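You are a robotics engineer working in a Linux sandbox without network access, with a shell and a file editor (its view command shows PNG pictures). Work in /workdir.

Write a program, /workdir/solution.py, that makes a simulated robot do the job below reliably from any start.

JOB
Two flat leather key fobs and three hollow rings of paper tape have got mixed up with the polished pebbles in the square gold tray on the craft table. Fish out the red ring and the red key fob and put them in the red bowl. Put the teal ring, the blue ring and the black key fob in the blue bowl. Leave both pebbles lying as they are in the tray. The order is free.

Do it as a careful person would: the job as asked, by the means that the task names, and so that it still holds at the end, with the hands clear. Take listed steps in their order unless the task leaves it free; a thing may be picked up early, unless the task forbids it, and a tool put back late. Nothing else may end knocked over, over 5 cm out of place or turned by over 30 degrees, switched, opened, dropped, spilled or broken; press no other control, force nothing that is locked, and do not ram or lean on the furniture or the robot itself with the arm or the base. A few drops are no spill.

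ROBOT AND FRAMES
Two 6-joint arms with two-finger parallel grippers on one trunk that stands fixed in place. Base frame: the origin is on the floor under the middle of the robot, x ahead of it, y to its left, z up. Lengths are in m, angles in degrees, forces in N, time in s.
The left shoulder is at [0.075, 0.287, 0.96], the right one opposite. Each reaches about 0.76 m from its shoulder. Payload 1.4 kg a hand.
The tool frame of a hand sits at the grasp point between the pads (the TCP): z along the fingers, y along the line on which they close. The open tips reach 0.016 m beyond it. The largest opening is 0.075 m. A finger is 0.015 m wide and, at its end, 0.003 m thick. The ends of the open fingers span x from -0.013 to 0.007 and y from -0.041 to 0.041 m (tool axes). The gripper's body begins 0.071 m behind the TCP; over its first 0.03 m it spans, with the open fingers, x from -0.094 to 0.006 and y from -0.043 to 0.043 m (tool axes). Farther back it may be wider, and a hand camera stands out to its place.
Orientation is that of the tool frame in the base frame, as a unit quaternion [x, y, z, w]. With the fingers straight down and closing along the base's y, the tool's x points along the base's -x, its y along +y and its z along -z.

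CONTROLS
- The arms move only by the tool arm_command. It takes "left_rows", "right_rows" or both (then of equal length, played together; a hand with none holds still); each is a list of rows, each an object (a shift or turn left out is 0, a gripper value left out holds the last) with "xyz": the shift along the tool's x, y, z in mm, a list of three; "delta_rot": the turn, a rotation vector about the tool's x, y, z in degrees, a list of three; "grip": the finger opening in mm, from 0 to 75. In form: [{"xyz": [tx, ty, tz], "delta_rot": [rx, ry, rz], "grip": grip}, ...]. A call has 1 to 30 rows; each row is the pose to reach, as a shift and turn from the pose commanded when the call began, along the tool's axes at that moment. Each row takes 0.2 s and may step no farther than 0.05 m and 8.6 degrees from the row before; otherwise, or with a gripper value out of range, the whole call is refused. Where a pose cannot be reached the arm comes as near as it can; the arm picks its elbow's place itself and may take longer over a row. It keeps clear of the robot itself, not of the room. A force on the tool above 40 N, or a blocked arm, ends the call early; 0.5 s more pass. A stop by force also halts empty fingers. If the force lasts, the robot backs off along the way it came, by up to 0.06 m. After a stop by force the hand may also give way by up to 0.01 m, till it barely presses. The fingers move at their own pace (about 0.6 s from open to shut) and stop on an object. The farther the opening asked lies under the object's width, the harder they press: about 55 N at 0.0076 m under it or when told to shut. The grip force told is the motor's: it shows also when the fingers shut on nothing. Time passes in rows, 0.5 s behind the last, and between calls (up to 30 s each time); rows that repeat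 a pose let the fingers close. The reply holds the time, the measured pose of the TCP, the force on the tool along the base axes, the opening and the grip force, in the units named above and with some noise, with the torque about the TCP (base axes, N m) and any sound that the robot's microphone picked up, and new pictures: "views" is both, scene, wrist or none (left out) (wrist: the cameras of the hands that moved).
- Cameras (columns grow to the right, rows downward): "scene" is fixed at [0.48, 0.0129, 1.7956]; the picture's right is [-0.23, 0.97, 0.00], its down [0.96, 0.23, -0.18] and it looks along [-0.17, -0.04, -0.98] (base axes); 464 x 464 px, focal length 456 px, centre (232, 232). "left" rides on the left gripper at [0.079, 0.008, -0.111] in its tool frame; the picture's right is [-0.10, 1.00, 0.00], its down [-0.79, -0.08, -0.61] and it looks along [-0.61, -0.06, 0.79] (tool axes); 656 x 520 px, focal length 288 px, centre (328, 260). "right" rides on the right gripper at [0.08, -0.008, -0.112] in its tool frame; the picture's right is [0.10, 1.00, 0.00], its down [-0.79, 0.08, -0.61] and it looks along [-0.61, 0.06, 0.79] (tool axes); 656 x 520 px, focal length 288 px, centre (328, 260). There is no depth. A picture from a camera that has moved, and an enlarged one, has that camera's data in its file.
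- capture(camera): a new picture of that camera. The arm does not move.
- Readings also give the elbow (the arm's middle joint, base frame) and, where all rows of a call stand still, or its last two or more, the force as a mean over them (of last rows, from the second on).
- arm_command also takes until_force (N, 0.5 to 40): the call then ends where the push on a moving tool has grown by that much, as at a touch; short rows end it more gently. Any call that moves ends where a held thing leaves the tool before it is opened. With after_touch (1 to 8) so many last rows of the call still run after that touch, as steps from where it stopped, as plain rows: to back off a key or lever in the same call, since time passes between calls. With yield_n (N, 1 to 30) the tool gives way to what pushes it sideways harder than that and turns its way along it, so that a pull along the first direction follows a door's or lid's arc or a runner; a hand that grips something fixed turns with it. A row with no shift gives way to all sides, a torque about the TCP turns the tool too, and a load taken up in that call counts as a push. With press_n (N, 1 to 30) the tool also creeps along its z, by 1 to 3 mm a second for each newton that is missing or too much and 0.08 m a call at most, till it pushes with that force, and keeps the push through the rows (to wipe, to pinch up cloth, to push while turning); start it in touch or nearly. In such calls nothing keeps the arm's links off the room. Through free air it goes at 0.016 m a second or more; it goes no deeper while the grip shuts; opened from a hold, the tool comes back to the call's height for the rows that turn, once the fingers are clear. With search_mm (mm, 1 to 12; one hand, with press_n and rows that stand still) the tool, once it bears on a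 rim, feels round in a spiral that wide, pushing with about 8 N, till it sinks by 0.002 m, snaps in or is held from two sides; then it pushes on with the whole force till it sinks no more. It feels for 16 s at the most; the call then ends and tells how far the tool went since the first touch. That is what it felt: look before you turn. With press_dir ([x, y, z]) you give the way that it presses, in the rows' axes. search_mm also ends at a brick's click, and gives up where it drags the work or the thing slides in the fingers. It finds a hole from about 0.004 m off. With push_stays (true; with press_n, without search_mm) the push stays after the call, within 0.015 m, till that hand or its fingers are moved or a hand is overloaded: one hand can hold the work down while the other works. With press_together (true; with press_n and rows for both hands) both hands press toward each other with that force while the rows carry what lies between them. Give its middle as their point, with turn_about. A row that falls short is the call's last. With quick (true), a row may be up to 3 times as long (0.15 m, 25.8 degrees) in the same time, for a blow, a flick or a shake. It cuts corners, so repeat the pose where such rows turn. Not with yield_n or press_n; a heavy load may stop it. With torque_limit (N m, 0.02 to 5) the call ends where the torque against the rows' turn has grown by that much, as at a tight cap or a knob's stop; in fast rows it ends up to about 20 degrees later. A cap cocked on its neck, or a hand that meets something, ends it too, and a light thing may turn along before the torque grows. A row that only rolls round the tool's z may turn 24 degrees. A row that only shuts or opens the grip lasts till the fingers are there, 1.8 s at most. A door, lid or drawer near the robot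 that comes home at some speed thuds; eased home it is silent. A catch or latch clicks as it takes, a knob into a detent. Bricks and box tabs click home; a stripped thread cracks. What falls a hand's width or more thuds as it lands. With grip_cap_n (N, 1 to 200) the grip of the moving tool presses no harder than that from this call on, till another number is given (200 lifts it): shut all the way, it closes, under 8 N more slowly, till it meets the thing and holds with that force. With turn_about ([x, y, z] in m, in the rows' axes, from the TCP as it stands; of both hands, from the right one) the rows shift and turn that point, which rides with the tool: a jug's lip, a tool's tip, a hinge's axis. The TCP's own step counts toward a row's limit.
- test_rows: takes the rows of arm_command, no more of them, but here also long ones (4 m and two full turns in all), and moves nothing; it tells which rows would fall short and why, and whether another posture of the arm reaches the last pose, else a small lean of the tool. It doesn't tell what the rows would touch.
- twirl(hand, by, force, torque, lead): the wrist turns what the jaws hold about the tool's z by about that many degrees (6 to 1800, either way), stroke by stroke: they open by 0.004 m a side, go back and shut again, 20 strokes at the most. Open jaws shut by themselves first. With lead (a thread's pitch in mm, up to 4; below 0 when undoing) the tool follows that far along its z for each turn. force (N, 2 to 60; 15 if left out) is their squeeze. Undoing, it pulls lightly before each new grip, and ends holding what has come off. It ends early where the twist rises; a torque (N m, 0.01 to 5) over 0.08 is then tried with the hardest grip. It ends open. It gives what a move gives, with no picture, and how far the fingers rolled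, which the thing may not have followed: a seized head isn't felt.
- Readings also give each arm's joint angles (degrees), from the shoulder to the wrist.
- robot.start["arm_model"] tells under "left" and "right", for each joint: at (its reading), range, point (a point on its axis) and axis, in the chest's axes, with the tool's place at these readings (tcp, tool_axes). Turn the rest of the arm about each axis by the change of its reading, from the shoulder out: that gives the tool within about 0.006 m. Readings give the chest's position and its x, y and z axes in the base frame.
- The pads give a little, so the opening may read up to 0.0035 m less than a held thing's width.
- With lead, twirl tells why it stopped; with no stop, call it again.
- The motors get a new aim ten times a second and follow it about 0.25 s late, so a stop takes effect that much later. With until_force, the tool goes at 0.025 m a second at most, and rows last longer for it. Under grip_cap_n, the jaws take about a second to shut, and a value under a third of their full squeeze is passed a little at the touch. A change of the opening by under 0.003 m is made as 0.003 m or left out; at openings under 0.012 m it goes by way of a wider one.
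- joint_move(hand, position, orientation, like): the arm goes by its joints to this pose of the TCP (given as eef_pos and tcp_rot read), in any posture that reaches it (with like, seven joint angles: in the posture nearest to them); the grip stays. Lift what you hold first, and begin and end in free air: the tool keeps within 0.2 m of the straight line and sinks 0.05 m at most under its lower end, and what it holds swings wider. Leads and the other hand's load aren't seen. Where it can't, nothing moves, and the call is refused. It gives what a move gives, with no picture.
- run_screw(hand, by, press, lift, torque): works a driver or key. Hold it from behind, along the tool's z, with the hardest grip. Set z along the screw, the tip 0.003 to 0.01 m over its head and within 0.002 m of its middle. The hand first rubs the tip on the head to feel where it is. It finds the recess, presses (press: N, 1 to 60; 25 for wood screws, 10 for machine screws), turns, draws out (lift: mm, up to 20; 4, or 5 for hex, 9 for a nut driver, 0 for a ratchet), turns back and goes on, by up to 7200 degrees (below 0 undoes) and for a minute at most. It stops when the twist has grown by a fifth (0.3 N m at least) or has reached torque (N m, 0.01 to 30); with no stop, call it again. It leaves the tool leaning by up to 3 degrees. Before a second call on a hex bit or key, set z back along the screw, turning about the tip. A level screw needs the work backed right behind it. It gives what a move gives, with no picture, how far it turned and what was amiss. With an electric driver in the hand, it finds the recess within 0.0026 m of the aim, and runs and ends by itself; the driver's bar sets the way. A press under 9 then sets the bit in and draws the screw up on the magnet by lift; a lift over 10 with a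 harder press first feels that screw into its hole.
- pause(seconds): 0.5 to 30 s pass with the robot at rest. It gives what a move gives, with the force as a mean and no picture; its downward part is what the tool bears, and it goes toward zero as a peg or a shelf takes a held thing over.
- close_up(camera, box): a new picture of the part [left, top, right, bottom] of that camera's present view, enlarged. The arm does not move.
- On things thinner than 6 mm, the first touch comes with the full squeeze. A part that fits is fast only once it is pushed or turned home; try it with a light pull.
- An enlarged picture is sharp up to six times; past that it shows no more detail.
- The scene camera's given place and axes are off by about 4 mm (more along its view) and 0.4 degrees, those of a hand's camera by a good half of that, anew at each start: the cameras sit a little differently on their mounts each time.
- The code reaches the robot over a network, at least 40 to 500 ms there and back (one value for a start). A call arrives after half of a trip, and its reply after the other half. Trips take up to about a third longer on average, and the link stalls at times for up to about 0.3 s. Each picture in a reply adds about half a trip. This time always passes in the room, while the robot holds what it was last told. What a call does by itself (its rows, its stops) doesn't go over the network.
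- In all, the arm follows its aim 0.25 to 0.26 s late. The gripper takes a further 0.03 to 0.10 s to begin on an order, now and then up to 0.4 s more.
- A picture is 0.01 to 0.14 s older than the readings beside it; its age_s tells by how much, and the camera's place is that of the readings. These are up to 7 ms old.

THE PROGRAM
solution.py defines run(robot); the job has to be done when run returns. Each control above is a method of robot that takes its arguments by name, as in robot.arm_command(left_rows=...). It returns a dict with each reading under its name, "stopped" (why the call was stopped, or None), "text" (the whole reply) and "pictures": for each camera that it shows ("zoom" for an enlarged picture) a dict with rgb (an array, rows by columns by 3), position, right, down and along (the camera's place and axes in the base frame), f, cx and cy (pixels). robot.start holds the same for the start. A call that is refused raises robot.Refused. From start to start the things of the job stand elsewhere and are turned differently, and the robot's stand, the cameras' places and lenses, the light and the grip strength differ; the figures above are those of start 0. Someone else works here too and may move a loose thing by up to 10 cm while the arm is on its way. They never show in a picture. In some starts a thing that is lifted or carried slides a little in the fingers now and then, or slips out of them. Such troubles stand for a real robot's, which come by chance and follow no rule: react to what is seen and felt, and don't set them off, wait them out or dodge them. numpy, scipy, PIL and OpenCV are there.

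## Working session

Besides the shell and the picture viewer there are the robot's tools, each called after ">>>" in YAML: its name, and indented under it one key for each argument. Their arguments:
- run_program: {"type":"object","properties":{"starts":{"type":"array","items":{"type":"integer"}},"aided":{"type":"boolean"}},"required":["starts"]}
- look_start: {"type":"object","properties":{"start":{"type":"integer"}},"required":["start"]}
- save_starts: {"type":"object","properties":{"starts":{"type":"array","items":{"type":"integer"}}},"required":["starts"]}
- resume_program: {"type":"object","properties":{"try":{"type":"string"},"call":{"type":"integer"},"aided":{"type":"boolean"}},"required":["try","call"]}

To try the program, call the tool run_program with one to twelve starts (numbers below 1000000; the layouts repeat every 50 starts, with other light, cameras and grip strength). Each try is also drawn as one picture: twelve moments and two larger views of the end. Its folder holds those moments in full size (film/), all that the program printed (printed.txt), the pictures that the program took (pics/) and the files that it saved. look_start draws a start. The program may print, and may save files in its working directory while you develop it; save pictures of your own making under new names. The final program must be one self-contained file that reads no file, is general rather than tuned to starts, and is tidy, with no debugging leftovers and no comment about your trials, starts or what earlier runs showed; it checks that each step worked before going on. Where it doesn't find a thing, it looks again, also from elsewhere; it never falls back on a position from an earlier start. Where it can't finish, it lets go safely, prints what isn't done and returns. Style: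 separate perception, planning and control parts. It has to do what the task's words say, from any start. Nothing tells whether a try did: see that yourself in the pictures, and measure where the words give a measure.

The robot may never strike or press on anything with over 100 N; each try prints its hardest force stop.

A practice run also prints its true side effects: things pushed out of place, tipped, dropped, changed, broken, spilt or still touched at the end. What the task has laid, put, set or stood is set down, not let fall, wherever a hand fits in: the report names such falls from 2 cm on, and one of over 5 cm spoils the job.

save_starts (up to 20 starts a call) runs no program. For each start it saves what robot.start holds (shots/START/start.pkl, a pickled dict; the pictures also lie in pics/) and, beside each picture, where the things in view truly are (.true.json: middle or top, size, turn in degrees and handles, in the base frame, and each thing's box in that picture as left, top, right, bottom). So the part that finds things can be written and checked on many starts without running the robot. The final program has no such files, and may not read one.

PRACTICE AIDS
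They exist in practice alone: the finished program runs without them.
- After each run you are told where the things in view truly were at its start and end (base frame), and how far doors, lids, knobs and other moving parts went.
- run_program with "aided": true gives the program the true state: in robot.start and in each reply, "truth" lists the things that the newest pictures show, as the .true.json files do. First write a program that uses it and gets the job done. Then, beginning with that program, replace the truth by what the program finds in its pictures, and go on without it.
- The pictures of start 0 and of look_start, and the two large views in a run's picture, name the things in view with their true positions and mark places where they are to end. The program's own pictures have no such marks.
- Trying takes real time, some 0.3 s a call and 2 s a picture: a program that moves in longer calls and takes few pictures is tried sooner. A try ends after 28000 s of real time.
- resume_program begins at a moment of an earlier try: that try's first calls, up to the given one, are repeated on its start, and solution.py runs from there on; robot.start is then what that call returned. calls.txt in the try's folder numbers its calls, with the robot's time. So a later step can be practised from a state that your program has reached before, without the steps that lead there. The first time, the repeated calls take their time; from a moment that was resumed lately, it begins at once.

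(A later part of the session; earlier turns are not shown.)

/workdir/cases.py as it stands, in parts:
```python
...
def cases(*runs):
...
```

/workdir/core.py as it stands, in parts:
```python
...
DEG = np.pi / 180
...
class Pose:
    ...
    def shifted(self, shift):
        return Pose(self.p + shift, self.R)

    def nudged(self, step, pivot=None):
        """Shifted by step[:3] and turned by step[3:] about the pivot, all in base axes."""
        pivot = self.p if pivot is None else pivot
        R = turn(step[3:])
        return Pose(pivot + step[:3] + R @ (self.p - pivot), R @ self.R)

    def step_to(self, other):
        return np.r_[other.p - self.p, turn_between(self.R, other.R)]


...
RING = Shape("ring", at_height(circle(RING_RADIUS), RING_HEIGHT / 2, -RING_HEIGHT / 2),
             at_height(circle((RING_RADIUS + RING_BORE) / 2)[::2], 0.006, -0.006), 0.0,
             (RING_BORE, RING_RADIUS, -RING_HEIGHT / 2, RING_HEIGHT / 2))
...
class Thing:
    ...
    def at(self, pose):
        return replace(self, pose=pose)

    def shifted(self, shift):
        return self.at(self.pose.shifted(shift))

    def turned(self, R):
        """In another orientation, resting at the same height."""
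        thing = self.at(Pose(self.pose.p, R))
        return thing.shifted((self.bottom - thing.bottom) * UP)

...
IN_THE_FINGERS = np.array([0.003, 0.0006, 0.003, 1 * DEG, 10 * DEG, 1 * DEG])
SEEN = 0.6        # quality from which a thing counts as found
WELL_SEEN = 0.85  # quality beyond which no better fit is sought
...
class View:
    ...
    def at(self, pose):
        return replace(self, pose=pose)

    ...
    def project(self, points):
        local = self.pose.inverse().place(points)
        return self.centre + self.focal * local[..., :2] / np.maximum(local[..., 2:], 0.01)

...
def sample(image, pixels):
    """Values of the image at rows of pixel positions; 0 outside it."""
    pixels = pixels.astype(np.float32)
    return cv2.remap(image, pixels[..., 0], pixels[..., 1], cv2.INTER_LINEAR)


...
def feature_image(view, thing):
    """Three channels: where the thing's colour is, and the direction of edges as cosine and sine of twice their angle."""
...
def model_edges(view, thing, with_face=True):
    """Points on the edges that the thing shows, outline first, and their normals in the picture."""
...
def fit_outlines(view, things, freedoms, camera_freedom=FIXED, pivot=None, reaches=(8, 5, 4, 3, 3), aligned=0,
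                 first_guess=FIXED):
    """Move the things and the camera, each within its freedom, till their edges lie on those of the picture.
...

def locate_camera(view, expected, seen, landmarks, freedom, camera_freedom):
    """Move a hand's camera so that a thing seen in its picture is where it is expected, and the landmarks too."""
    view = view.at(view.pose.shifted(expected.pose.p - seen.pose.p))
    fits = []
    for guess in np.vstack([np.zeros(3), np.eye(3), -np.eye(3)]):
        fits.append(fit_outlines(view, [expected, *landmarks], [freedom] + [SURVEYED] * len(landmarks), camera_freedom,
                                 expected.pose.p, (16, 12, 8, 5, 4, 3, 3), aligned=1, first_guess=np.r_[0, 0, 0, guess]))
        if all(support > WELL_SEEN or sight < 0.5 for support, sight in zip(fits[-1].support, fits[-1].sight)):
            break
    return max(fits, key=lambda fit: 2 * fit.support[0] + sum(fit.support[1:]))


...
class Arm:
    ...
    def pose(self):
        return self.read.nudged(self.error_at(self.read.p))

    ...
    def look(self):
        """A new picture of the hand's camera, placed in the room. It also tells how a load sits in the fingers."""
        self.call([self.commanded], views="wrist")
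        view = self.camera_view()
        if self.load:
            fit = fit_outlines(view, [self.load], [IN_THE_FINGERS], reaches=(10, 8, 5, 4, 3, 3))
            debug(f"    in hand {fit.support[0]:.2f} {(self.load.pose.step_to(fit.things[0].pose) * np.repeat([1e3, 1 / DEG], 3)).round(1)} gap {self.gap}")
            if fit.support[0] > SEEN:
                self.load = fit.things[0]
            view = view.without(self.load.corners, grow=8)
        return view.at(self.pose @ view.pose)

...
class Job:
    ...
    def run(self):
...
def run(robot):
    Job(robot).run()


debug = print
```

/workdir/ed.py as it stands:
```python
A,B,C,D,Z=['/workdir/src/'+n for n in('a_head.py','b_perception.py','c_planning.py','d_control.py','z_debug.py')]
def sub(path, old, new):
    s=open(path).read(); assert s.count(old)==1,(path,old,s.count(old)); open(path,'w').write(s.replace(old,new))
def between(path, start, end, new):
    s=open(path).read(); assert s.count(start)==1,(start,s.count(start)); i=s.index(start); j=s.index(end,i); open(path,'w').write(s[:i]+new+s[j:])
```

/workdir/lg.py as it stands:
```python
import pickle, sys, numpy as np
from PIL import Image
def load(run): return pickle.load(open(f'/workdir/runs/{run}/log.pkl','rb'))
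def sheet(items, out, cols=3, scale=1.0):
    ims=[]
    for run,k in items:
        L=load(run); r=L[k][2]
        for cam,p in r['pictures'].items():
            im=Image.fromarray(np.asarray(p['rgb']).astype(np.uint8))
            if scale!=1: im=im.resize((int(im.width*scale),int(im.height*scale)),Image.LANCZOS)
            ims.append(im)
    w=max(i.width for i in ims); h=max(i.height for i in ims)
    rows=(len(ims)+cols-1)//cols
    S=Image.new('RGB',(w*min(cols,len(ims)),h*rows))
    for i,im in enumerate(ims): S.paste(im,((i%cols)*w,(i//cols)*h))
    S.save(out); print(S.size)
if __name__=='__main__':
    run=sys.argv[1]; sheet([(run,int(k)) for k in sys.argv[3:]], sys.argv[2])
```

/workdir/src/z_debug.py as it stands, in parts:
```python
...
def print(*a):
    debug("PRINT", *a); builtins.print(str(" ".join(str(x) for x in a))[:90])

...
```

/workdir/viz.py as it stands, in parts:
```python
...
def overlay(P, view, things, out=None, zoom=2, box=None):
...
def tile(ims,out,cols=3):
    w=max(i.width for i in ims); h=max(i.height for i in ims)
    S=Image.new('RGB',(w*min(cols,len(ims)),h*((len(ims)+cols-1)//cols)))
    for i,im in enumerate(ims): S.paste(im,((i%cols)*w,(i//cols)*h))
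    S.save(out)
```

View /tmp/a.png

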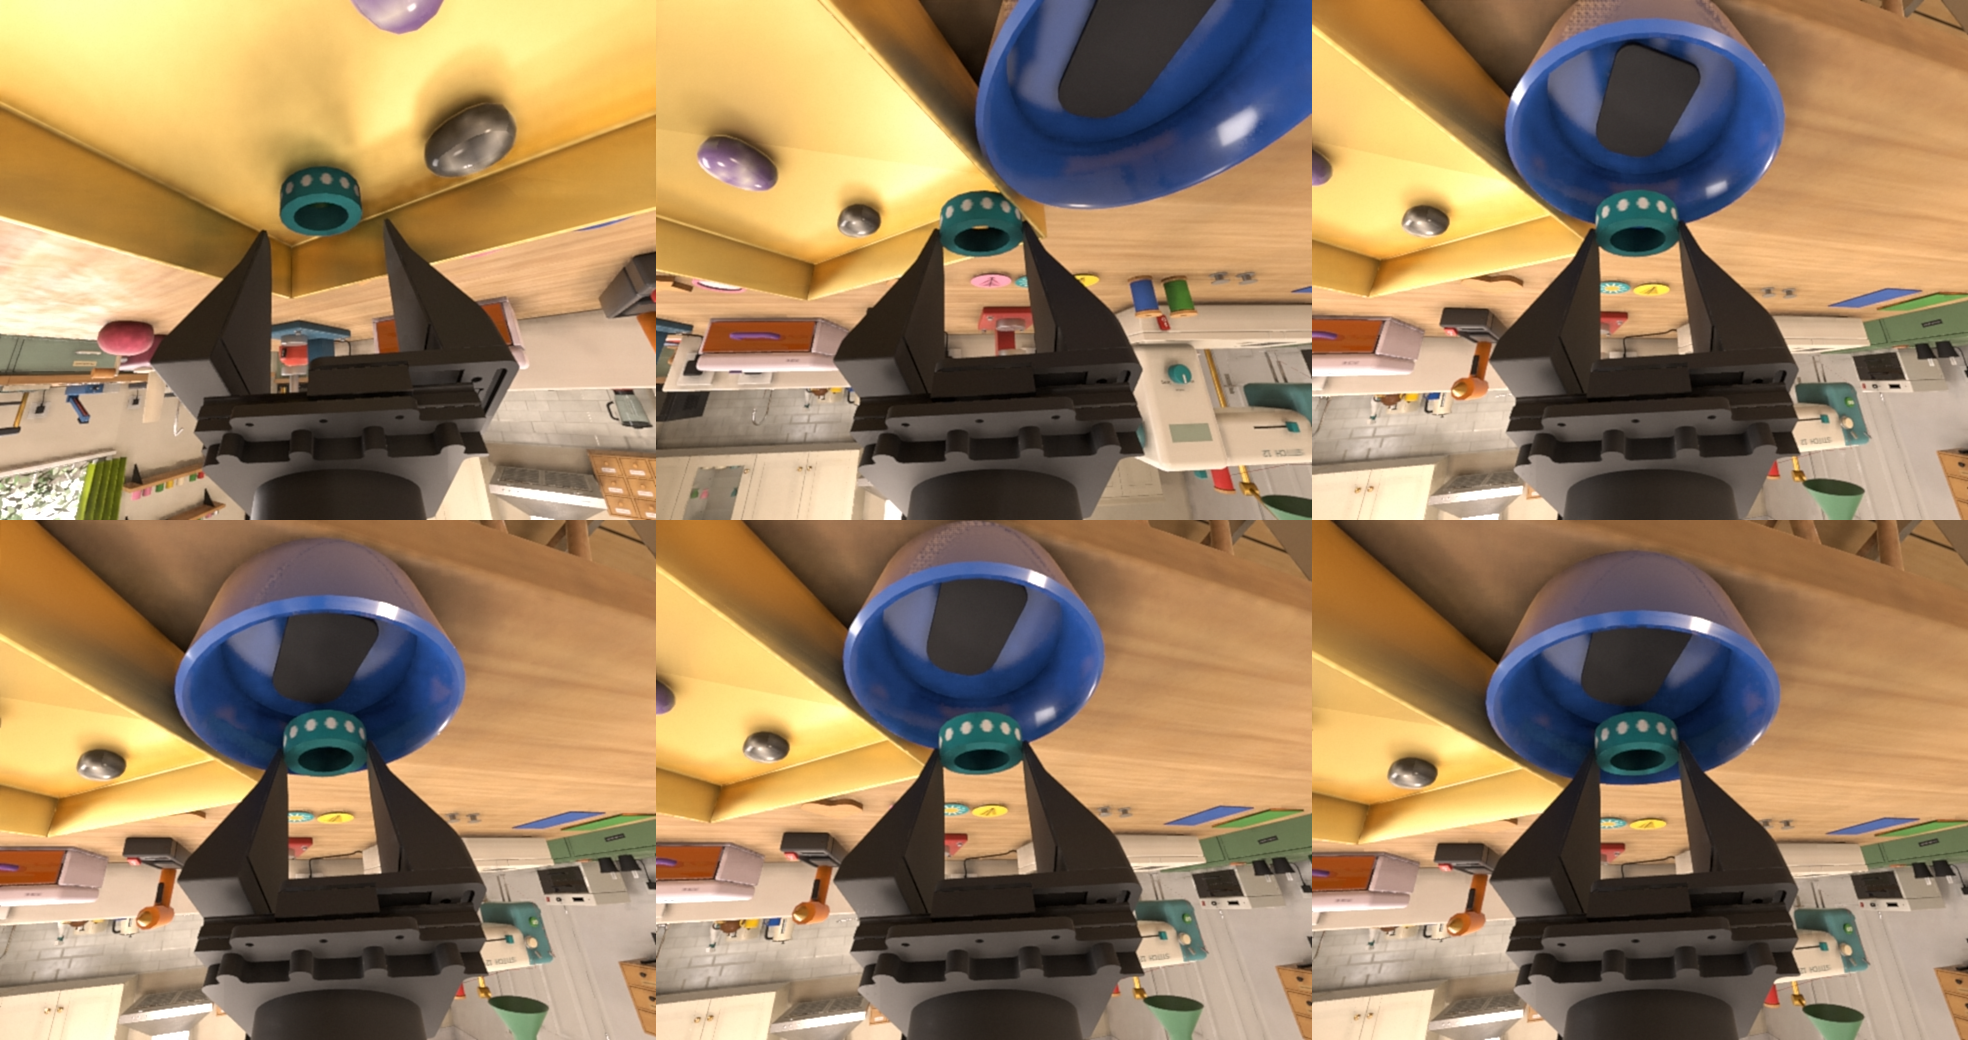

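```bash
cd /workdir && ls runs; grep -H "in hand" runs/*/debug.txt | awk '{ if ($4+0 < 0.85) print }' | cut -c1-160; grep -h "in hand" runs/*/debug.txt | wc -l; cat replay.py; cat viz.py
```

```text
002_start0
003_start0
004_start0
004_start19
004_start2
005_start0
005_start19
005_start2
006_start1
006_start3
006_start4
006_start5
006_start6
006_start7
007_start10
007_start8
007_start9
008_start10
008_start9
009_start11
009_start12
009_start13
009_start14
010_start12
010_start15
010_start16
010_start17
010_start18
011_start17
012_start15
013_start12
017_start114
017_start115
017_start59
017_start60
017_start65
017_start70152
017_start70158
017_start70164
runs/005_start0/debug.txt:    in hand 0.57 [ 0.1 -0.1 -1.2  0.1 -4.7 -0.1] gap 0.0391
runs/005_start0/debug.txt:    in hand 0.50 [ 1.3 -0.   0.6  0.7  0.6 -0.2] gap 0.0407
runs/005_start0/debug.txt:    in hand 0.81 [ 0.7  0.   0.1 -0.7  0.2  0.2] gap 0.0395
runs/005_start0/debug.txt:    in hand 0.75 [-0.8 -0.   0.6  0.2  0.5 -0. ] gap 0.0418
runs/005_start0/debug.txt:    in hand 0.50 [-0.5  0.   4.4 -0.9 10.8  0.4] gap 0.0433
runs/005_start19/debug.txt:    in hand 0.68 [ 2.1 -0.1  0.3 -0.2  0.4  0.1] gap 0.0393
runs/005_start19/debug.txt:    in hand 0.72 [ 1.3  0.  -2.   0.2  3.2 -0. ] gap 0.0432
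runs/005_start19/debug.txt:    in hand 0.77 [ 0.2 -0.1  0.2  0.1  0.7 -0. ] gap 0.0408
runs/005_start19/debug.txt:    in hand 0.59 [ 0.1 -0.1 -1.6 -0.1 -2.   0. ] gap 0.042
runs/005_start2/debug.txt:    in hand 0.44 [-0.   0.1 -1.2  0.3  3.5 -0.2] gap 0.0395
runs/005_start2/debug.txt:    in hand 0.53 [ 0.5  0.  -2.8  0.2  1.9 -0.1] gap 0.0406
runs/005_start2/debug.txt:    in hand 0.69 [-1.  -0.   0.1  0.3  0.1 -0.2] gap 0.0433
runs/005_start2/debug.txt:    in hand 0.63 [-1.4 -0.1  3.2 -0.3  5.5  0.2] gap 0.0434
runs/006_start1/debug.txt:    in hand 0.65 [ 1.6 -0.  -1.5  0.3 -5.5 -0.6] gap 0.0392
runs/006_start1/debug.txt:    in hand 0.81 [-1.  -0.1 -4.  -0.2 -6.1  0.3] gap 0.0392
runs/006_start1/debug.txt:    in hand 0.53 [ 0.4  0.1  0.4 -0.2  0.2  0. ] gap 0.0418
runs/006_start1/debug.txt:    in hand 0.53 [-1.7  0.2  7.3  0.3  6.6 -0. ] gap 0.0418
runs/006_start1/debug.txt:    in hand 0.81 [ 0.8  0.1 -1.3 -0.7  1.1 -0.1] gap 0.0392
runs/006_start1/debug.txt:    in hand 0.40 [-0.4 -0.  -1.8 -0.2 -6.  -0.1] gap 0.0392
runs/006_start1/debug.txt:    in hand 0.74 [-1.3 -0.   0.6 -0.4 -0.6  0.1] gap 0.0432
runs/006_start1/debug.txt:    in hand 0.72 [ 0.9  0.  -1.3  0.2  0.9 -0.1] gap 0.0432
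runs/006_start1/debug.txt:    in hand 0.48 [-1.7 -0.1  6.2 -0.3  7.2  0.2] gap 0.0436
runs/006_start1/debug.txt:    in hand 0.50 [-1.7 -0.2  6.1 -0.6  7.7  0.3] gap 0.0436
runs/006_start3/debug.txt:    in hand 0.50 [  0.2   0.3  -6.   -0.1 -12.3   0.9] gap 0.0396
runs/006_start3/debug.txt:    in hand 0.72 [ 0.3  0.1 -0.8 -0.3 -0.4  0.3] gap 0.0396
runs/006_start3/debug.txt:    in hand 0.49 [ 0.3  0.  -0.4 -0.6  0.3  0.2] gap 0.0422
runs/006_start3/debug.txt:    in hand 0.42 [-1.5  0.1  5.7  0.1  6.4  0. ] gap 0.0422
runs/006_start3/debug.txt:    in hand 0.84 [ 0.3  0.1 -1.  -0.6  1.1 -0.3] gap 0.0393
runs/006_start3/debug.txt:    in hand 0.50 [ 0.2 -0.   0.4 -0.1  1.1  0.1] gap 0.0393
runs/006_start3/debug.txt:    in hand 0.79 [-0.6 -0.1 -0.2 -0.3  0.6  0.2] gap 0.0416
runs/006_start3/debug.txt:    in hand 0.68 [-0.9  0.1  0.8 -0.3 -2.2  0.2] gap 0.0416
runs/006_start3/debug.txt:    in hand 0.54 [-1.9 -0.2  6.3 -0.6  7.2  0.2] gap 0.0436
runs/006_start3/debug.txt:    in hand 0.49 [ 0.6  0.1 -2.9  0.1 -2.1 -0.1] gap 0.0436
runs/006_start4/debug.txt:    in hand 0.53 [  0.9   0.   -3.    0.3 -16.6   0. ] gap 0.0392
runs/006_start4/debug.txt:    in hand 0.71 [ 0.9 -0.1  1.2 -0.1 -4.8 -0.1] gap 0.0392
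runs/006_start4/debug.txt:    in hand 0.48 [ 2.1 -0.   0.7  0.3 -1.2 -0.1] gap 0.0406
runs/006_start4/debug.txt:    in hand 0.50 [ 0.   0.2  7.   0.3  3.7 -0.1] gap 0.0406
runs/006_start4/debug.txt:    in hand 0.80 [-0.8 -0.2 -1.8 -1.   1.4 -0.2] gap 0.0395
runs/006_start4/debug.txt:    in hand 0.61 [-1.3  0.1  0.3  0.6 -2.7  0.3] gap 0.0395
runs/006_start4/debug.txt:    in hand 0.79 [-1.  -0.1  0.2  0.3  0.3 -0.2] gap 0.0406
runs/006_start4/debug.txt:    in hand 0.68 [-0.1 -0.  -0.1 -0.1 -0.5  0.1] gap 0.0406
runs/006_start4/debug.txt:    in hand 0.57 [-1.4 -0.1  6.1 -0.4  5.1  0.2] gap 0.0437
runs/006_start4/debug.txt:    in hand 0.60 [-0.5 -0.   4.7 -0.6  5.8  0.3] gap 0.0437
runs/006_start5/debug.txt:    in hand 0.77 [-0.9 -0.1 -1.4  0.2 -0.4 -0.4] gap 0.0393
runs/006_start5/debug.txt:    in hand 0.51 [ 0.9 -0.2 -1.   0.7 -0.8 -0.3] gap 0.0435
runs/006_start5/debug.txt:    in hand 0.56 [-1.2  0.2  6.6  0.3  6.4 -0.2] gap 0.0435
runs/006_start5/debug.txt:    in hand 0.84 [-0.   0.1 -0.9 -0.6 -1.3  0.3] gap 0.0395
runs/006_start5/debug.txt:    in hand 0.50 [ 0.2 -0.1 -2.  -0.1 -2.8 -0.1] gap 0.0395
runs/006_start5/debug.txt:    in hand 0.76 [ 0.2 -0.1  0.3 -0.2  0.   0.2] gap 0.0418
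runs/006_start5/debug.txt:    in hand 0.61 [ 3.   0.2 -7.6  0.6 -4.3 -0.3] gap 0.0418
runs/006_start5/debug.txt:    in hand 0.56 [-1.5 -0.1  5.7 -0.5  6.5  0.3] gap 0.0433
runs/006_start5/debug.txt:    in hand 0.62 [ 0.7  0.1 -1.5 -0.1  0.3 -0.2] gap 0.0433
runs/006_start6/debug.txt:    in hand 0.80 [-0.4 -0.  -1.   0.3 -4.6  0.1] gap 0.0395
runs/006_start6/debug.txt:    in hand 0.54 [ 0.4  0.1 -0.9 -0.5  0.7  0.3] gap 0.0408
runs/006_start6/debug.txt:    in hand 0.42 [ 0.8 -0.1  1.1  0.2  6.8 -0.1] gap 0.0408
runs/006_start6/debug.txt:    in hand 0.66 [ 0.8 -0.1 -4.8 -0.4 -2.6 -0.4] gap 0.0393
runs/006_start6/debug.txt:    in hand 0.64 [-0.8 -0.1  0.2  0.1  0.2 -0.1] gap 0.0405
runs/006_start6/debug.txt:    in hand 0.63 [-1.2  0.   3.6  0.4 -6.2 -0.2] gap 0.0405
runs/006_start6/debug.txt:    in hand 0.56 [ 2.1  0.4 -7.6 -0.2 -6.4  0.1] gap 0.0435
runs/006_start6/debug.txt:    in hand 0.45 [ -0.2   0.2   1.7  -0.1 -14.9  -0.1] gap 0.0435
runs/006_start7/debug.txt:    in hand 0.43 [-0.8 -0.  -2.6 -1.2  4.6  1.6] gap 0.0613
runs/006_start7/debug.txt:    in hand 0.24 [-1.4  0.  -0.4  0.3 -7.5 -0.3] gap 0.0613
runs/006_start7/debug.txt:    in hand 0.67 [ 1.9  0.3 -0.4 -0.8  0.2  0.4] gap 0.0406
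runs/006_start7/debug.txt:    in hand 0.31 [-0.7  0.1  3.8  0.1  6.1 -0.1] gap 0.0406
runs/006_start7/debug.txt:    in hand 0.52 [-2.2  0.2  1.7 -0.3 -2.9 -0.8] gap 0.0594
runs/006_start7/debug.txt:    in hand 0.14 [-1.   0.  -1.3 -0.1  2.6  0. ] gap 0.0594
runs/006_start7/debug.txt:    in hand 0.76 [-0.8 -0.   1.6  0.5  0.5 -0.4] gap 0.0406
runs/006_start7/debug.txt:    in hand 0.79 [-2.3 -0.2  5.7 -0.4  3.   0.4] gap 0.0403
runs/006_start7/debug.txt:    in hand 0.49 [ -0.7   0.7  -0.1   0.  -18.6   0.1] gap 0.0435
runs/006_start7/debug.txt:    in hand 0.58 [-1.2 -0.2  4.6 -0.4  5.4  0.3] gap 0.0435
runs/007_start10/debug.txt:    in hand 0.74 [ 1.   0.1 -1.9  0.3  5.8  0.2] gap 0.0397
runs/007_start10/debug.txt:    in hand 0.78 [-0.2 -0.2  0.3  0.2  0.5  0.3] gap 0.0397
runs/007_start10/debug.txt:    in hand 0.67 [-0.7  0.1 -1.5  0.1 -3.3 -0.1] gap 0.0397
runs/007_start10/debug.txt:    in hand 0.63 [ 1.4 -0.1 -0.1 -0.   0.9  0. ] gap 0.0432
runs/007_start10/debug.txt:    in hand 0.60 [ 0.4 -0.  -0.7 -0.1  0.4 -0.1] gap 0.0432
runs/007_start8/debug.txt:    in hand 0.67 [ 0.6 -0.2 -0.4  0.  -1.6 -0.1] gap 0.0394
runs/007_start8/debug.txt:    in hand 0.71 [-1.1  0.1  1.3  0.6  2.2  0.1] gap 0.0394
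runs/007_start8/debug.txt:    in hand 0.64 [ 0.5 -0.2 -1.  -0.7  0.5 -1. ] gap 0.0412
runs/007_start8/debug.txt:    in hand 0.69 [-2.5  0.6  7.1  0.1 -9.1  0. ] gap 0.0412
runs/007_start8/debug.txt:    in hand 0.84 [-1.8  0.1 -0.  -0.6  0.9  0.1] gap 0.0396
runs/007_start8/debug.txt:    in hand 0.32 [ 0.9 -0.  -0.5  0.1  2.8 -0.3] gap 0.0396
runs/007_start8/debug.txt:    in hand 0.70 [ 0.  -0.2  5.6  1.3  4.1 -1.1] gap 0.0427
runs/007_start8/debug.txt:    in hand 0.68 [ 0.2 -0.1 -0.4  0.4 -0.  -0.3] gap 0.0427
runs/007_start8/debug.txt:    in hand 0.46 [-1.5 -0.1  4.9 -0.3  7.8  0.1] gap 0.0419
runs/007_start8/debug.txt:    in hand 0.54 [-1.4 -0.3  4.7 -1.1  8.   0.3] gap 0.0419
runs/007_start9/debug.txt:    in hand 0.64 [ 3.5  1.3 -4.6 -0.8  1.6  0.2] gap 0.0466
runs/007_start9/debug.txt:    in hand 0.80 [-2.5  0.7  3.7 -0.2 -8.8 -0.1] gap 0.0448
runs/007_start9/debug.txt:    in hand 0.69 [-0.2  0.6  1.1  0.2 -0.7 -0. ] gap 0.0454
runs/007_start9/debug.txt:    in hand 0.72 [ 0.9 -0.1  0.8 -1.2 -4.1  0.2] gap 0.0454
runs/007_start9/debug.txt:    in hand 0.66 [-0.3  0.1  0.5 -0.3 -0.   0.1] gap 0.0419
runs/007_start9/debug.txt:    in hand 0.45 [-1.3  0.1  5.2 -0.2  6.2  0. ] gap 0.0419
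runs/007_start9/debug.txt:    in hand 0.34 [-2.5 -0.2 -2.4  1.  12.5 -0.1] gap 0.0434
runs/007_start9/debug.txt:    in hand 0.54 [-3.8 -0.4  1.2  0.2 13.9 -0. ] gap 0.0434
runs/008_start10/debug.txt:    in hand 0.72 [-0.  -0.1 -0.2 -0.4 -0.3  0. ] gap 0.0159
runs/008_start9/debug.txt:    in hand 0.66 [-4.9 -0.8  4.1  0.1 13.1 -0. ] gap 0.0406
runs/008_start9/debug.txt:    in hand 0.66 [-1.4  0.   1.9  0.2 -0.5  0. ] gap 0.0406
runs/009_start11/debug.txt:    in hand 0.73 [-2.8 -0.7  2.6  0.5 -3.2  0.1] gap 0.0594
runs/009_start11/debug.txt:    in hand 0.66 [ 1.2  0.9 -3.5 -1.5 -2.5  0.9] gap 0.0417
runs/009_start11/debug.txt:    in hand 0.68 [-4.3 -0.6  5.   0.5 13.  -0.1] gap 0.0432
runs/009_start11/debug.txt:    in hand 0.65 [-0.5 -0.1  0.9 -0.5 -0.8  0.2] gap 0.0432
runs/009_start11/debug.txt:    in hand 0.63 [ -2.6   0.    5.4   0.1 -18.8  -0.2] gap 0.0429
runs/009_start12/debug.txt:    in hand 0.68 [-3.1  0.   8.3  0.7  5.3 -0.4] gap 0.0432
runs/009_start12/debug.txt:    in hand 0.83 [ 0.   0.  -0.1 -0.1 -0.1  0. ] gap 0.0406
runs/009_start12/debug.txt:    in hand 0.28 [-2.  -0.3 -2.5 -0.2 -1.1 -0.4] gap 0.0403
runs/009_start12/debug.txt:    in hand 0.38 [ -1.1  -0.1   1.2  -0.  -11.8   0.1] gap 0.0403
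runs/009_start13/debug.txt:    in hand 0.66 [-2.2 -0.3  7.7 -0.2  5.5  0. ] gap 0.0433
runs/009_start13/debug.txt:    in hand 0.66 [-1.  -0.1  1.7 -0.5 -0.5  0.2] gap 0.0433
runs/009_start14/debug.txt:    in hand 0.82 [ 1.2  0.1 -1.8 -0.   1.4  0.3] gap 0.0593
runs/010_start12/debug.txt:    in hand 0.65 [-0.6  0.  -0.5 -0.1 -0.3  0.1] gap 0.0398
runs/010_start12/debug.txt:    in hand 0.80 [ 1.7 -0.2 -5.4 -0.4 -4.6  0.2] gap 0.041
runs/010_start12/debug.txt:    in hand 0.83 [-0.  -0.  -0.   0.2 -0.2 -0. ] gap 0.0427
runs/010_start15/debug.txt:    in hand 0.66 [-2.5  0.2  6.8  0.5  5.2 -0.3] gap 0.042
runs/010_start15/debug.txt:    in hand 0.71 [ -0.3  -0.1  -3.2   0.4 -12.2   0. ] gap 0.0094
runs/010_start15/debug.txt:    in hand 0.81 [ 1.   0.9 -2.6  2.   7.8 -0.2] gap 0.0094
runs/010_start16/debug.txt:    in hand 0.77 [ 2.9 -0.2 -8.2 -0.5 -5.8  0.3] gap 0.0429
runs/010_start17/debug.txt:    in hand 0.74 [-3.3  0.7  4.   0.4  7.1 -0.1] gap 0.0425
runs/010_start17/debug.txt:    in hand 0.50 [-1.9 -1.2  5.8 -0.5  3.3  0.3] gap 0.0425
runs/010_start17/debug.txt:    in hand 0.78 [ 2.3  0.4 -6.2  0.  -4.5 -0.1] gap 0.0437
runs/010_start18/debug.txt:    in hand 0.75 [-2.4  0.  -0.4  0.2 -9.  -0.3] gap 0.0594
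runs/010_start18/debug.txt:    in hand 0.80 [-0.4  0.   2.2 -0.   0.1  0.1] gap 0.041
runs/010_start18/debug.txt:    in hand 0.60 [ 3.   0.5 -2.7 -0.1  2.4 -1.5] gap 0.041
runs/010_start18/debug.txt:    in hand 0.63 [ 1.2 -0.8 -2.  -0.2  7.   0.1] gap 0.0091
runs/011_start17/debug.txt:    in hand 0.82 [-1.9  0.5 -0.2  0.5 -4.2  0.3] gap 0.0407
runs/011_start17/debug.txt:    in hand 0.76 [ 0.5  0.3 -6.4  0.1  3.8  0. ] gap 0.0407
runs/011_start17/debug.txt:    in hand 0.63 [ 1.5  0.1 -0.3  0.3 -7.   0. ] gap 0.0429
runs/013_start12/debug.txt:    in hand 0.68 [ 2.4  0.5 -1.1 -0.2 11.8 -0.1] gap 0.0595
runs/017_start114/debug.txt:    in hand 0.79 [-0.2 -0.3 -3.6  0.  -4.6 -0.4] gap 0.0396
runs/017_start114/debug.txt:    in hand 0.67 [-2.5 -0.1  7.5  0.7  5.  -0.4] gap 0.0407
runs/017_start114/debug.txt:    in hand 0.80 [-0.2  0.1 -0.7  0.1 -1.3 -0.2] gap 0.0393
runs/017_start114/debug.txt:    in hand 0.71 [-0.2 -0.4  2.9 -0.2  9.5  0.2] gap 0.0405
runs/017_start114/debug.txt:    in hand 0.71 [-1.6  0.   2.7  0.1 -1.  -0.1] gap 0.0405
runs/017_start114/debug.txt:    in hand 0.69 [-3.1 -0.5  3.4 -0.   4.8  0. ] gap 0.0428
runs/017_start114/debug.txt:    in hand 0.68 [-4.6  0.4  7.2  1.2 -7.6 -0.3] gap 0.0428
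runs/017_start114/debug.txt:    in hand 0.70 [ -0.4  -0.1   0.4  -0.2 -10.2  -0. ] gap 0.0093
runs/017_start115/debug.txt:    in hand 0.82 [ 0.5 -0.1 -1.3  0.1 -2.8 -0.4] gap 0.0393
runs/017_start115/debug.txt:    in hand 0.74 [ 2.8 -0.2 -8.  -0.7 -5.6  0.2] gap 0.0422
runs/017_start59/debug.txt:    in hand 0.81 [-0.3 -0.2 -4.3 -0.6 -5.6  0.4] gap 0.0394
runs/017_start59/debug.txt:    in hand 0.66 [ 1.  -0.   0.1 -0.1 -7.3 -0. ] gap 0.0432
runs/017_start60/debug.txt:    in hand 0.65 [-1.8  0.4  6.8  0.3  7.6 -0.2] gap 0.0417
runs/017_start60/debug.txt:    in hand 0.76 [  4.3   0.6 -10.3  -0.7  -5.2   0.2] gap 0.0433
runs/017_start60/debug.txt:    in hand 0.79 [ 0.6  0.4 -1.  -0.5  0.7  0.2] gap 0.0433
runs/017_start60/debug.txt:    in hand 0.39 [ -4.2  -0.3   8.   -0.6 -14.9   0.1] gap 0.0433
runs/017_start60/debug.txt:    in hand 0.49 [-1.   0.6 -1.6 -0.2  4.9  0.2] gap 0.0433
runs/017_start60/debug.txt:    in hand 0.56 [-8.3 -1.3 11.2  0.3 -3.4 -0.2] gap 0.0433
runs/017_start60/debug.txt:    in hand 0.35 [-0.9 -0.9 -2.1 -0.4 11.8  0.2] gap 0.0433
runs/017_start65/debug.txt:    in hand 0.71 [-2.6  0.5  7.4  0.1  4.8 -0. ] gap 0.0406
runs/017_start65/debug.txt:    in hand 0.36 [-1.3 -0.3 -3.   0.3 -4.7 -0.1] gap 0.0432
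runs/017_start65/debug.txt:    in hand 0.38 [-0.7  0.1 -1.5  0.1  1.6 -0. ] gap 0.0432
runs/017_start65/debug.txt:    in hand 0.45 [-0.5  0.4  0.4 -1.1  5.8  0.7] gap 0.0432
runs/017_start65/debug.txt:    in hand 0.51 [-1.3 -0.1 -3.1  0.6  2.9 -0.4] gap 0.043
runs/017_start65/debug.txt:    in hand 0.73 [-0.7  0.3 -0.1 -0.4 10.   0.3] gap 0.043
runs/017_start70152/debug.txt:    in hand 0.48 [ 2.1 -0.1 -7.4  0.7  7.9 -0.2] gap 0.0408
runs/017_start70152/debug.txt:    in hand 0.62 [-1.2 -0.1  5.1 -0.3  5.1  0.3] gap 0.0435
runs/017_start70152/debug.txt:    in hand 0.64 [-1.6 -0.2  2.6 -0.  -0.9  0. ] gap 0.0435
runs/017_start70158/debug.txt:    in hand 0.84 [-1.  -0.3 -3.5  0.  -2.6 -0.2] gap 0.0395
runs/017_start70158/debug.txt:    in hand 0.64 [-2.9  0.3  7.9  0.6  5.  -0.2] gap 0.0418
runs/017_start70158/debug.txt:    in hand 0.84 [-0.2  0.  -0.  -0.  -0.7  0. ] gap 0.041
runs/017_start70158/debug.txt:    in hand 0.61 [ 1.1  0.2  0.2  0.  -7.4  0.1] gap 0.0422
runs/017_start70164/debug.txt:    in hand 0.71 [-3.   0.1  6.9  0.3  4.3 -0.2] gap 0.0406
runs/017_start70164/debug.txt:    in hand 0.76 [-1.8 -0.3  5.4  0.1  3.9 -0. ] gap 0.0409
317
# replays a logged run with the code that made it, and collects the hand-camera cases
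import sys, pickle, importlib.util, numpy as np
from lg import load
def module(path):
    spec=importlib.util.spec_from_file_location('m',path); m=importlib.util.module_from_spec(spec); sys.modules['m']=m; spec.loader.exec_module(m); return m
class Done(BaseException): pass
class Fake:
    Refused=KeyError
    def __init__(s,L): s.L=L; s.start=L[0][2]; s.k=0
    def __getattr__(s,name):
        def call(**kw):
            s.k+=1
            if s.k>=len(s.L) or s.L[s.k][0]!=name: raise Done()
            return s.L[s.k][2]
        return call
def plain(t): return None if t is None else (t.shape.name,t.colour,t.pose.p,t.pose.R)
def collect(run):
    import os; os.makedirs('/tmp/replay',exist_ok=True); os.chdir('/tmp/replay')
    P=module(f'/workdir/runs/{run}/solution.py'); L=load(run); F=Fake(L); cases=[]
    look=P.Arm.look; init=P.Job.__init__; jobs=[]
    def keep(s,r): jobs.append(s); init(s,r)
    P.Job.__init__=keep
    def hook(arm):
        before=arm.load
        v=look(arm)
        sc=jobs[0].scene
        cases.append(dict(run=run,k=F.k,side=arm.side,gap=arm.gap,read=(arm.read.p,arm.read.R),tool=(arm.pose.p,arm.pose.R),pose=(v.pose.p,v.pose.R),focal=v.focal,centre=v.centre,
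            clear=v.clear.astype(np.uint8),rgb=v.rgb.astype(np.uint8),bare=arm.camera_view().clear.astype(np.uint8),load_before=plain(before),load=plain(arm.load),bowls=[plain(b) for b in sc.bowls.values()],items=[plain(b) for b in sc.items.values()],tray=plain(sc.tray),first=not arm.sightings,pebbles=sc.pebbles))
        return v
    P.Arm.look=hook
    try: P.run(F)
    except Done: print('diverged at',F.k,'of',len(L))
    pickle.dump(cases,open(f'/workdir/runs/{run}/cases.pkl','wb')); print(run,len(cases))
if __name__=='__main__':
    collect(sys.argv[1])
from PIL import Image, ImageDraw
import numpy as np
def overlay(P, view, things, out=None, zoom=2, box=None):
    im=Image.fromarray(view.rgb.clip(0,255).astype(np.uint8)).resize((view.rgb.shape[1]*zoom,view.rgb.shape[0]*zoom),Image.BICUBIC)
    d=ImageDraw.Draw(im)
    for t in things:
        pts,n=P.model_edges(view,t); px=view.project(pts)
        off,found,ins=P.find_edges(view,P.contrast_image(view,t.shape),px,n,3)
        ins=ins&view.shows(t,pts); found=found&ins
        for (x,y),o,f,s in zip((px+.5)*zoom,off,found,ins):
            c=(0,255,0) if f and abs(o)<1.5 else ((255,255,255) if s else (90,90,90))
            d.ellipse((x-1.5,y-1.5,x+1.5,y+1.5),fill=c)
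    if box: im=im.crop([int(b*zoom) for b in box])
    if out: im.save(out)
    return im
def tile(ims,out,cols=3):
    w=max(i.width for i in ims); h=max(i.height for i in ims)
    S=Image.new('RGB',(w*min(cols,len(ims)),h*((len(ims)+cols-1)//cols)))
    for i,im in enumerate(ims): S.paste(im,((i%cols)*w,(i//cols)*h))
    S.save(out)
```

```bash
cd /workdir && ls runs/*/cases.pkl; cat cases.py; (for r in 017_start65 017_start60 017_start114 017_start70152; do python3 replay.py $r; done > /tmp/r1.txt 2>&1 &) ; for r in 017_start59 017_start115 017_start70158 017_start70164; do python3 replay.py $r; done 2>&1 | grep -v Setback; sleep 20; cat /tmp/r1.txt
```

```text
runs/005_start0/cases.pkl
runs/005_start19/cases.pkl
runs/005_start2/cases.pkl
runs/006_start1/cases.pkl
runs/006_start3/cases.pkl
runs/006_start4/cases.pkl
runs/006_start5/cases.pkl
runs/006_start6/cases.pkl
runs/006_start7/cases.pkl
runs/007_start8/cases.pkl
runs/007_start9/cases.pkl
import pickle, numpy as np, core as P
from core import *
np.set_printoptions(suppress=True, linewidth=220, precision=3)
SH={s.name:s for s in (FOB,RING,BOWL,TRAY)}
def thing(t): return None if t is None else Thing(SH[t[0]],t[1],Pose(t[2],t[3]))
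class C: pass
def cases(*runs):
    for run in runs:
        for d in pickle.load(open(f'/workdir/runs/{run}/cases.pkl','rb')):
            c=C(); c.__dict__.update(d)
            c.view=View(d['rgb'].astype(np.float32),Pose(*d['pose']),d['focal'],d['centre'],d['clear'].astype(np.float32))
            c.tool=Pose(*d['tool']); c.read=Pose(*d['read'])
            c.hand=replace(c.view,pose=c.tool.inverse()@c.view.pose,clear=d['bare'].astype(np.float32))
            c.load=thing(d['load']); c.load_before=thing(d['load_before']); c.bowls=[thing(b) for b in d['bowls']]; c.items=[thing(b) for b in d['items']]; c.tray=thing(d['tray'])
            yield c
Done: all five things were set down and seen in their bowls.
017_start59 22
Done: all five things were set down and seen in their bowls.
017_start115 20
Done: all five things were set down and seen in their bowls.
017_start70158 20
Done: all five things were set down and seen in their bowls.
017_start70164 21
Setback: the red key fob is not where it was
Setback: stopped in row 12 (right hand): the held thing left the tool; the commanded pose 
Setback: stopped in row 6 (right hand): the held thing left the tool; the commanded pose i
Setback: stopped in row 16 (left hand): the held thing left the tool; the commanded pose i
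Setback: stopped in row 2 (left hand): the held thing left the tool; the commanded pose is
Done: all five things were set down and seen in their bowls.
017_start65 33
Setback: the red key fob is not where it was
Done: all five things were set down and seen in their bowls.
017_start60 26
Setback: stopped in row 4 (left hand): the held thing left the tool; the commanded pose is
Done: all five things were set down and seen in their bowls.
017_start114 24
```

```bash
cd /workdir && sleep 30; cat /tmp/r1.txt | tail -2; cat > t30.py <<'E'
from cases import *
from viz import *
import sys
from PIL import ImageDraw
runs=sys.argv[2:]
ims=[]
for c in cases(*runs):
    if c.load_before is None or c.load.shape is not RING: continue
    v=c.hand
    px=v.project(c.load_before.pose.p)
    box=(px[0]-70,px[1]-60,px[0]+70,px[1]+60)
    a=overlay(P,v,[c.load_before],zoom=2,box=box); b=overlay(P,v,[c.load],zoom=2,box=box)
    ImageDraw.Draw(a).text((2,2),f"{c.run[9:]}:{c.k}",fill=(255,0,0))
    ims+= [a,b]
tile(ims[:48],sys.argv[1],cols=6)
E
python3 t30.py /tmp/a.png 017_start60 017_start65
```

```text
Done: all five things were set down and seen in their bowls.
017_start70152 22
```

View /tmp/a.png

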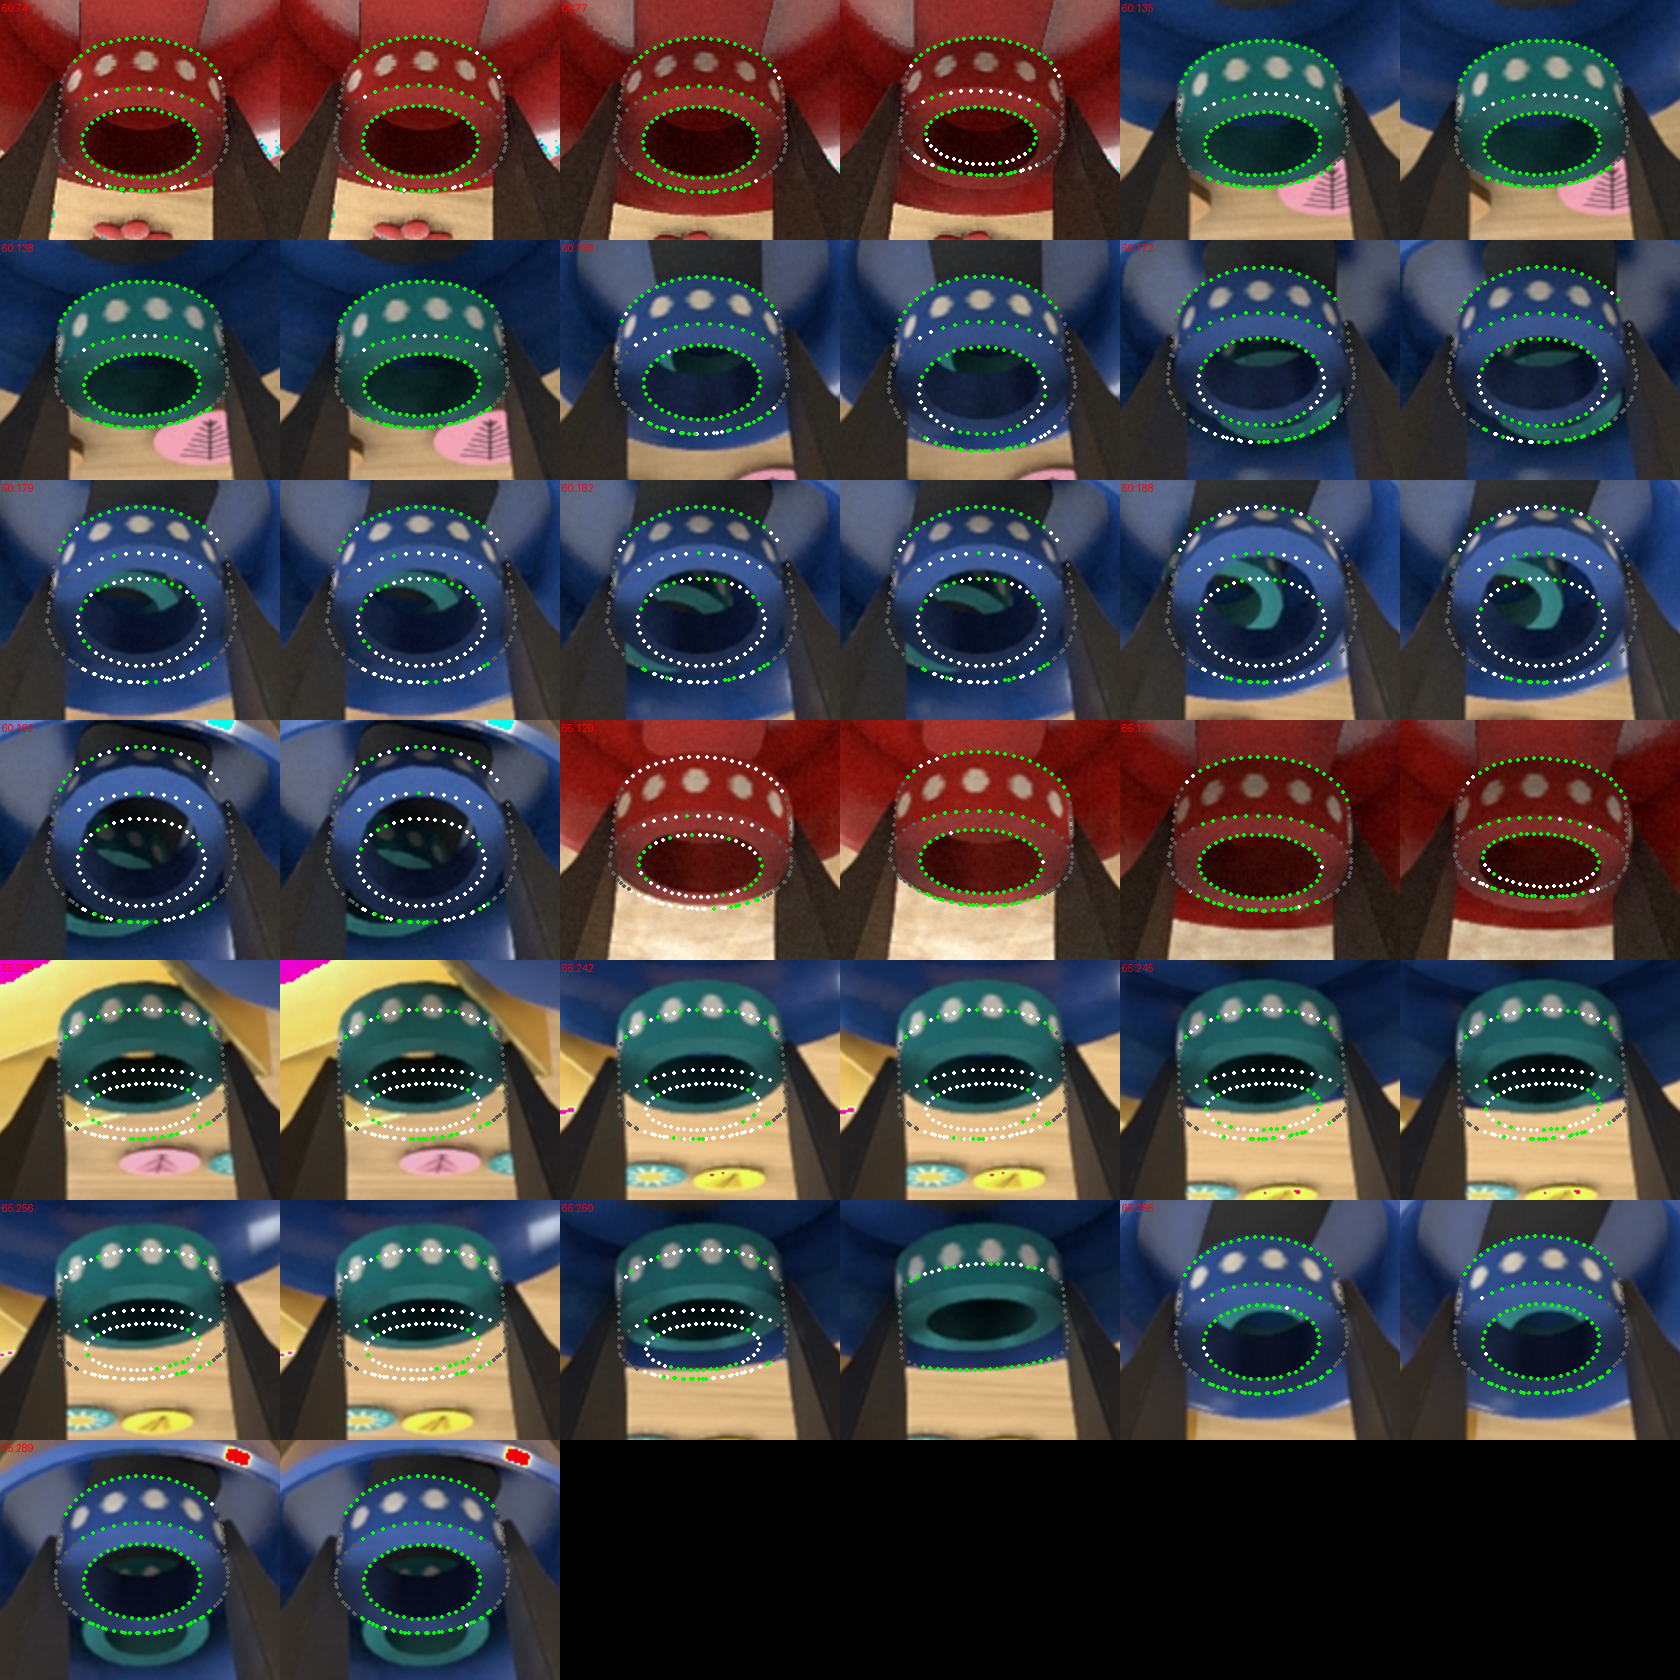

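```bash
cd /workdir && cat > /tmp/e.py <<'E'
from ed import *
sub(B,'''def locate_camera(''','''def track_load(view, load):
    """The load as it sits in the fingers now, in which it may have slid and turned. All is in the tool frame."""
    def fitted(guess):
        fit = fit_outlines(view, [guess], [IN_THE_FINGERS], reaches=(4, 3, 3))
        return fit.support[0], fit.things[0]

    quality, unmoved = fitted(load)
    if quality > WELL_SEEN:
        debug(f"    in hand {quality:.2f} {(load.pose.step_to(unmoved.pose) * np.repeat([1e3, 1 / DEG], 3)).round(1)}")
        return unmoved
    features, matches = feature_image(view, load), []
    slides = np.array(list(product(range(-12, 13), [0], range(-8, 17)))) / 1000
    for angle in np.arange(-48, 49, 6) * DEG:
        guess = load.at(load.pose.nudged(np.array([0, 0, 0, 0, angle, 0])))
        points, normals = model_edges(view, guess)
        (nx, ny), seen = normals.T, sample(features, view.project(points + slides[:, None]))
        scores = (seen[..., 1] @ (nx * nx - ny * ny) + seen[..., 2] @ (2 * nx * ny)) / len(points)
        matches.append((scores.max(), guess.shifted(slides[scores.argmax()])))
    matches.sort(key=lambda match: -match[0])
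    better, moved = max((fitted(guess) for _, guess in matches[:4]), key=lambda fit: fit[0])
    debug(f"    in hand {quality:.2f} or {better:.2f} {(load.pose.step_to(moved.pose) * np.repeat([1e3, 1 / DEG], 3)).round(1)}")
    return moved if better > max(quality + 0.1, SEEN) else unmoved if quality > SEEN else load


def locate_camera(''')
sub(D,'''            fit = fit_outlines(view, [self.load], [IN_THE_FINGERS], reaches=(10, 8, 5, 4, 3, 3))
            debug(f"    in hand {fit.support[0]:.2f} {(self.load.pose.step_to(fit.things[0].pose) * np.repeat([1e3, 1 / DEG], 3)).round(1)} gap {self.gap}")
            if fit.support[0] > SEEN:
                self.load = fit.things[0]
''','''            self.load = track_load(view, self.load)
''')
E
cp -r src src_017 && python3 /tmp/e.py && ./build.sh 0 && cat build.sh && cat > t31.py <<'E'
from cases import *
from viz import *
import sys,time
from PIL import ImageDraw
out=[]
P.debug=lambda *a: out.append(" ".join(map(str,a)))
runs=sys.argv[2:]
ims=[];n=0;t0=time.time()
for run in runs:
  cur=None
  for c in cases(run):
    if c.load_before is None: cur=None; continue
    v=c.hand
    if cur is None: cur=c.load_before
    new=track_load(v,cur); n+=1
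    st=cur.pose.step_to(new.pose)
    if ' or ' in out[-1] or np.linalg.norm(st[:3])>0.003:
        print(c.run,c.k,cur.name,out[-1])
        px=v.project(cur.pose.p)
        box=(px[0]-70,px[1]-60,px[0]+70,px[1]+60)
        a=overlay(P,v,[cur],zoom=2,box=box); b=overlay(P,v,[new],zoom=2,box=box)
        ImageDraw.Draw(a).text((2,2),f"{c.run[9:]}:{c.k}",fill=(255,255,0))
        ims+= [a,b]
    cur=new
print(n,len(ims)//2,time.time()-t0)
tile(ims[:48],sys.argv[1],cols=6)
E
python3 t31.py /tmp/a.png 017_start60 017_start65 017_start114 017_start115 017_start59 017_start70152 017_start70158 017_start70164
```

```text
#!/bin/sh
# ./build.sh [final | drop seed]
cd /workdir
cat src/a_head.py src/b_perception.py src/c_planning.py src/d_control.py > /tmp/all.py
{ cat /tmp/all.py; printf '\n\ndebug = print\n'; } > core.py
if [ "$1" = final ]; then grep -v 'debug(' /tmp/all.py > solution.py
else { cat /tmp/all.py; sed "s/__DROPS__/${1:-0}/" src/z_debug.py; } > solution.py; fi
python3 -c "import core, solution"
017_start60 179 blue ring     in hand 0.84 or 0.84 [ 0.2 -0.  -0.7  0.7 -6.6 -0.1]
017_start60 182 blue ring     in hand 0.80 or 0.80 [-0.2  0.1  0.2 -0.2 -0.1  0. ]
017_start60 188 blue ring     in hand 0.70 or 0.89 [ -0.2  -0.   -0.2   0.7 -14.1  -0.2]
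017_start65 239 teal ring     in hand 0.24 or 0.89 [ 2.9 -0.2  8.7 -0.1 -0.4  0.1]
017_start114 126 teal ring     in hand 0.50 or 0.91 [ 3.1  0.   2.5  0.   2.3 -0. ]
017_start114 193 blue ring     in hand 0.83 or 0.83 [-0.3  0.2  0.3 -0.8  0.1  0.1]
017_start115 28 red key fob     in hand 0.80 or 0.90 [ 0.8 -0.2  0.8 -0.2  2.2  0. ]
017_start115 124 teal ring     in hand 0.66 or 0.95 [ 0.3 -0.   5.5  0.2  2.5 -0.2]
017_start70152 176 blue ring     in hand 0.80 or 0.80 [ 0.2  0.   0.1  0.1 -0.4 -0.1]
017_start70158 128 teal ring     in hand 0.84 or 0.84 [-0.2  0.  -0.1 -0.  -0.7 -0. ]
017_start70164 95 black key fob     in hand 0.78 or 1.00 [ 0.6 -0.   0.5  0.1  1.  -0. ]
90 11 3.067936897277832
```

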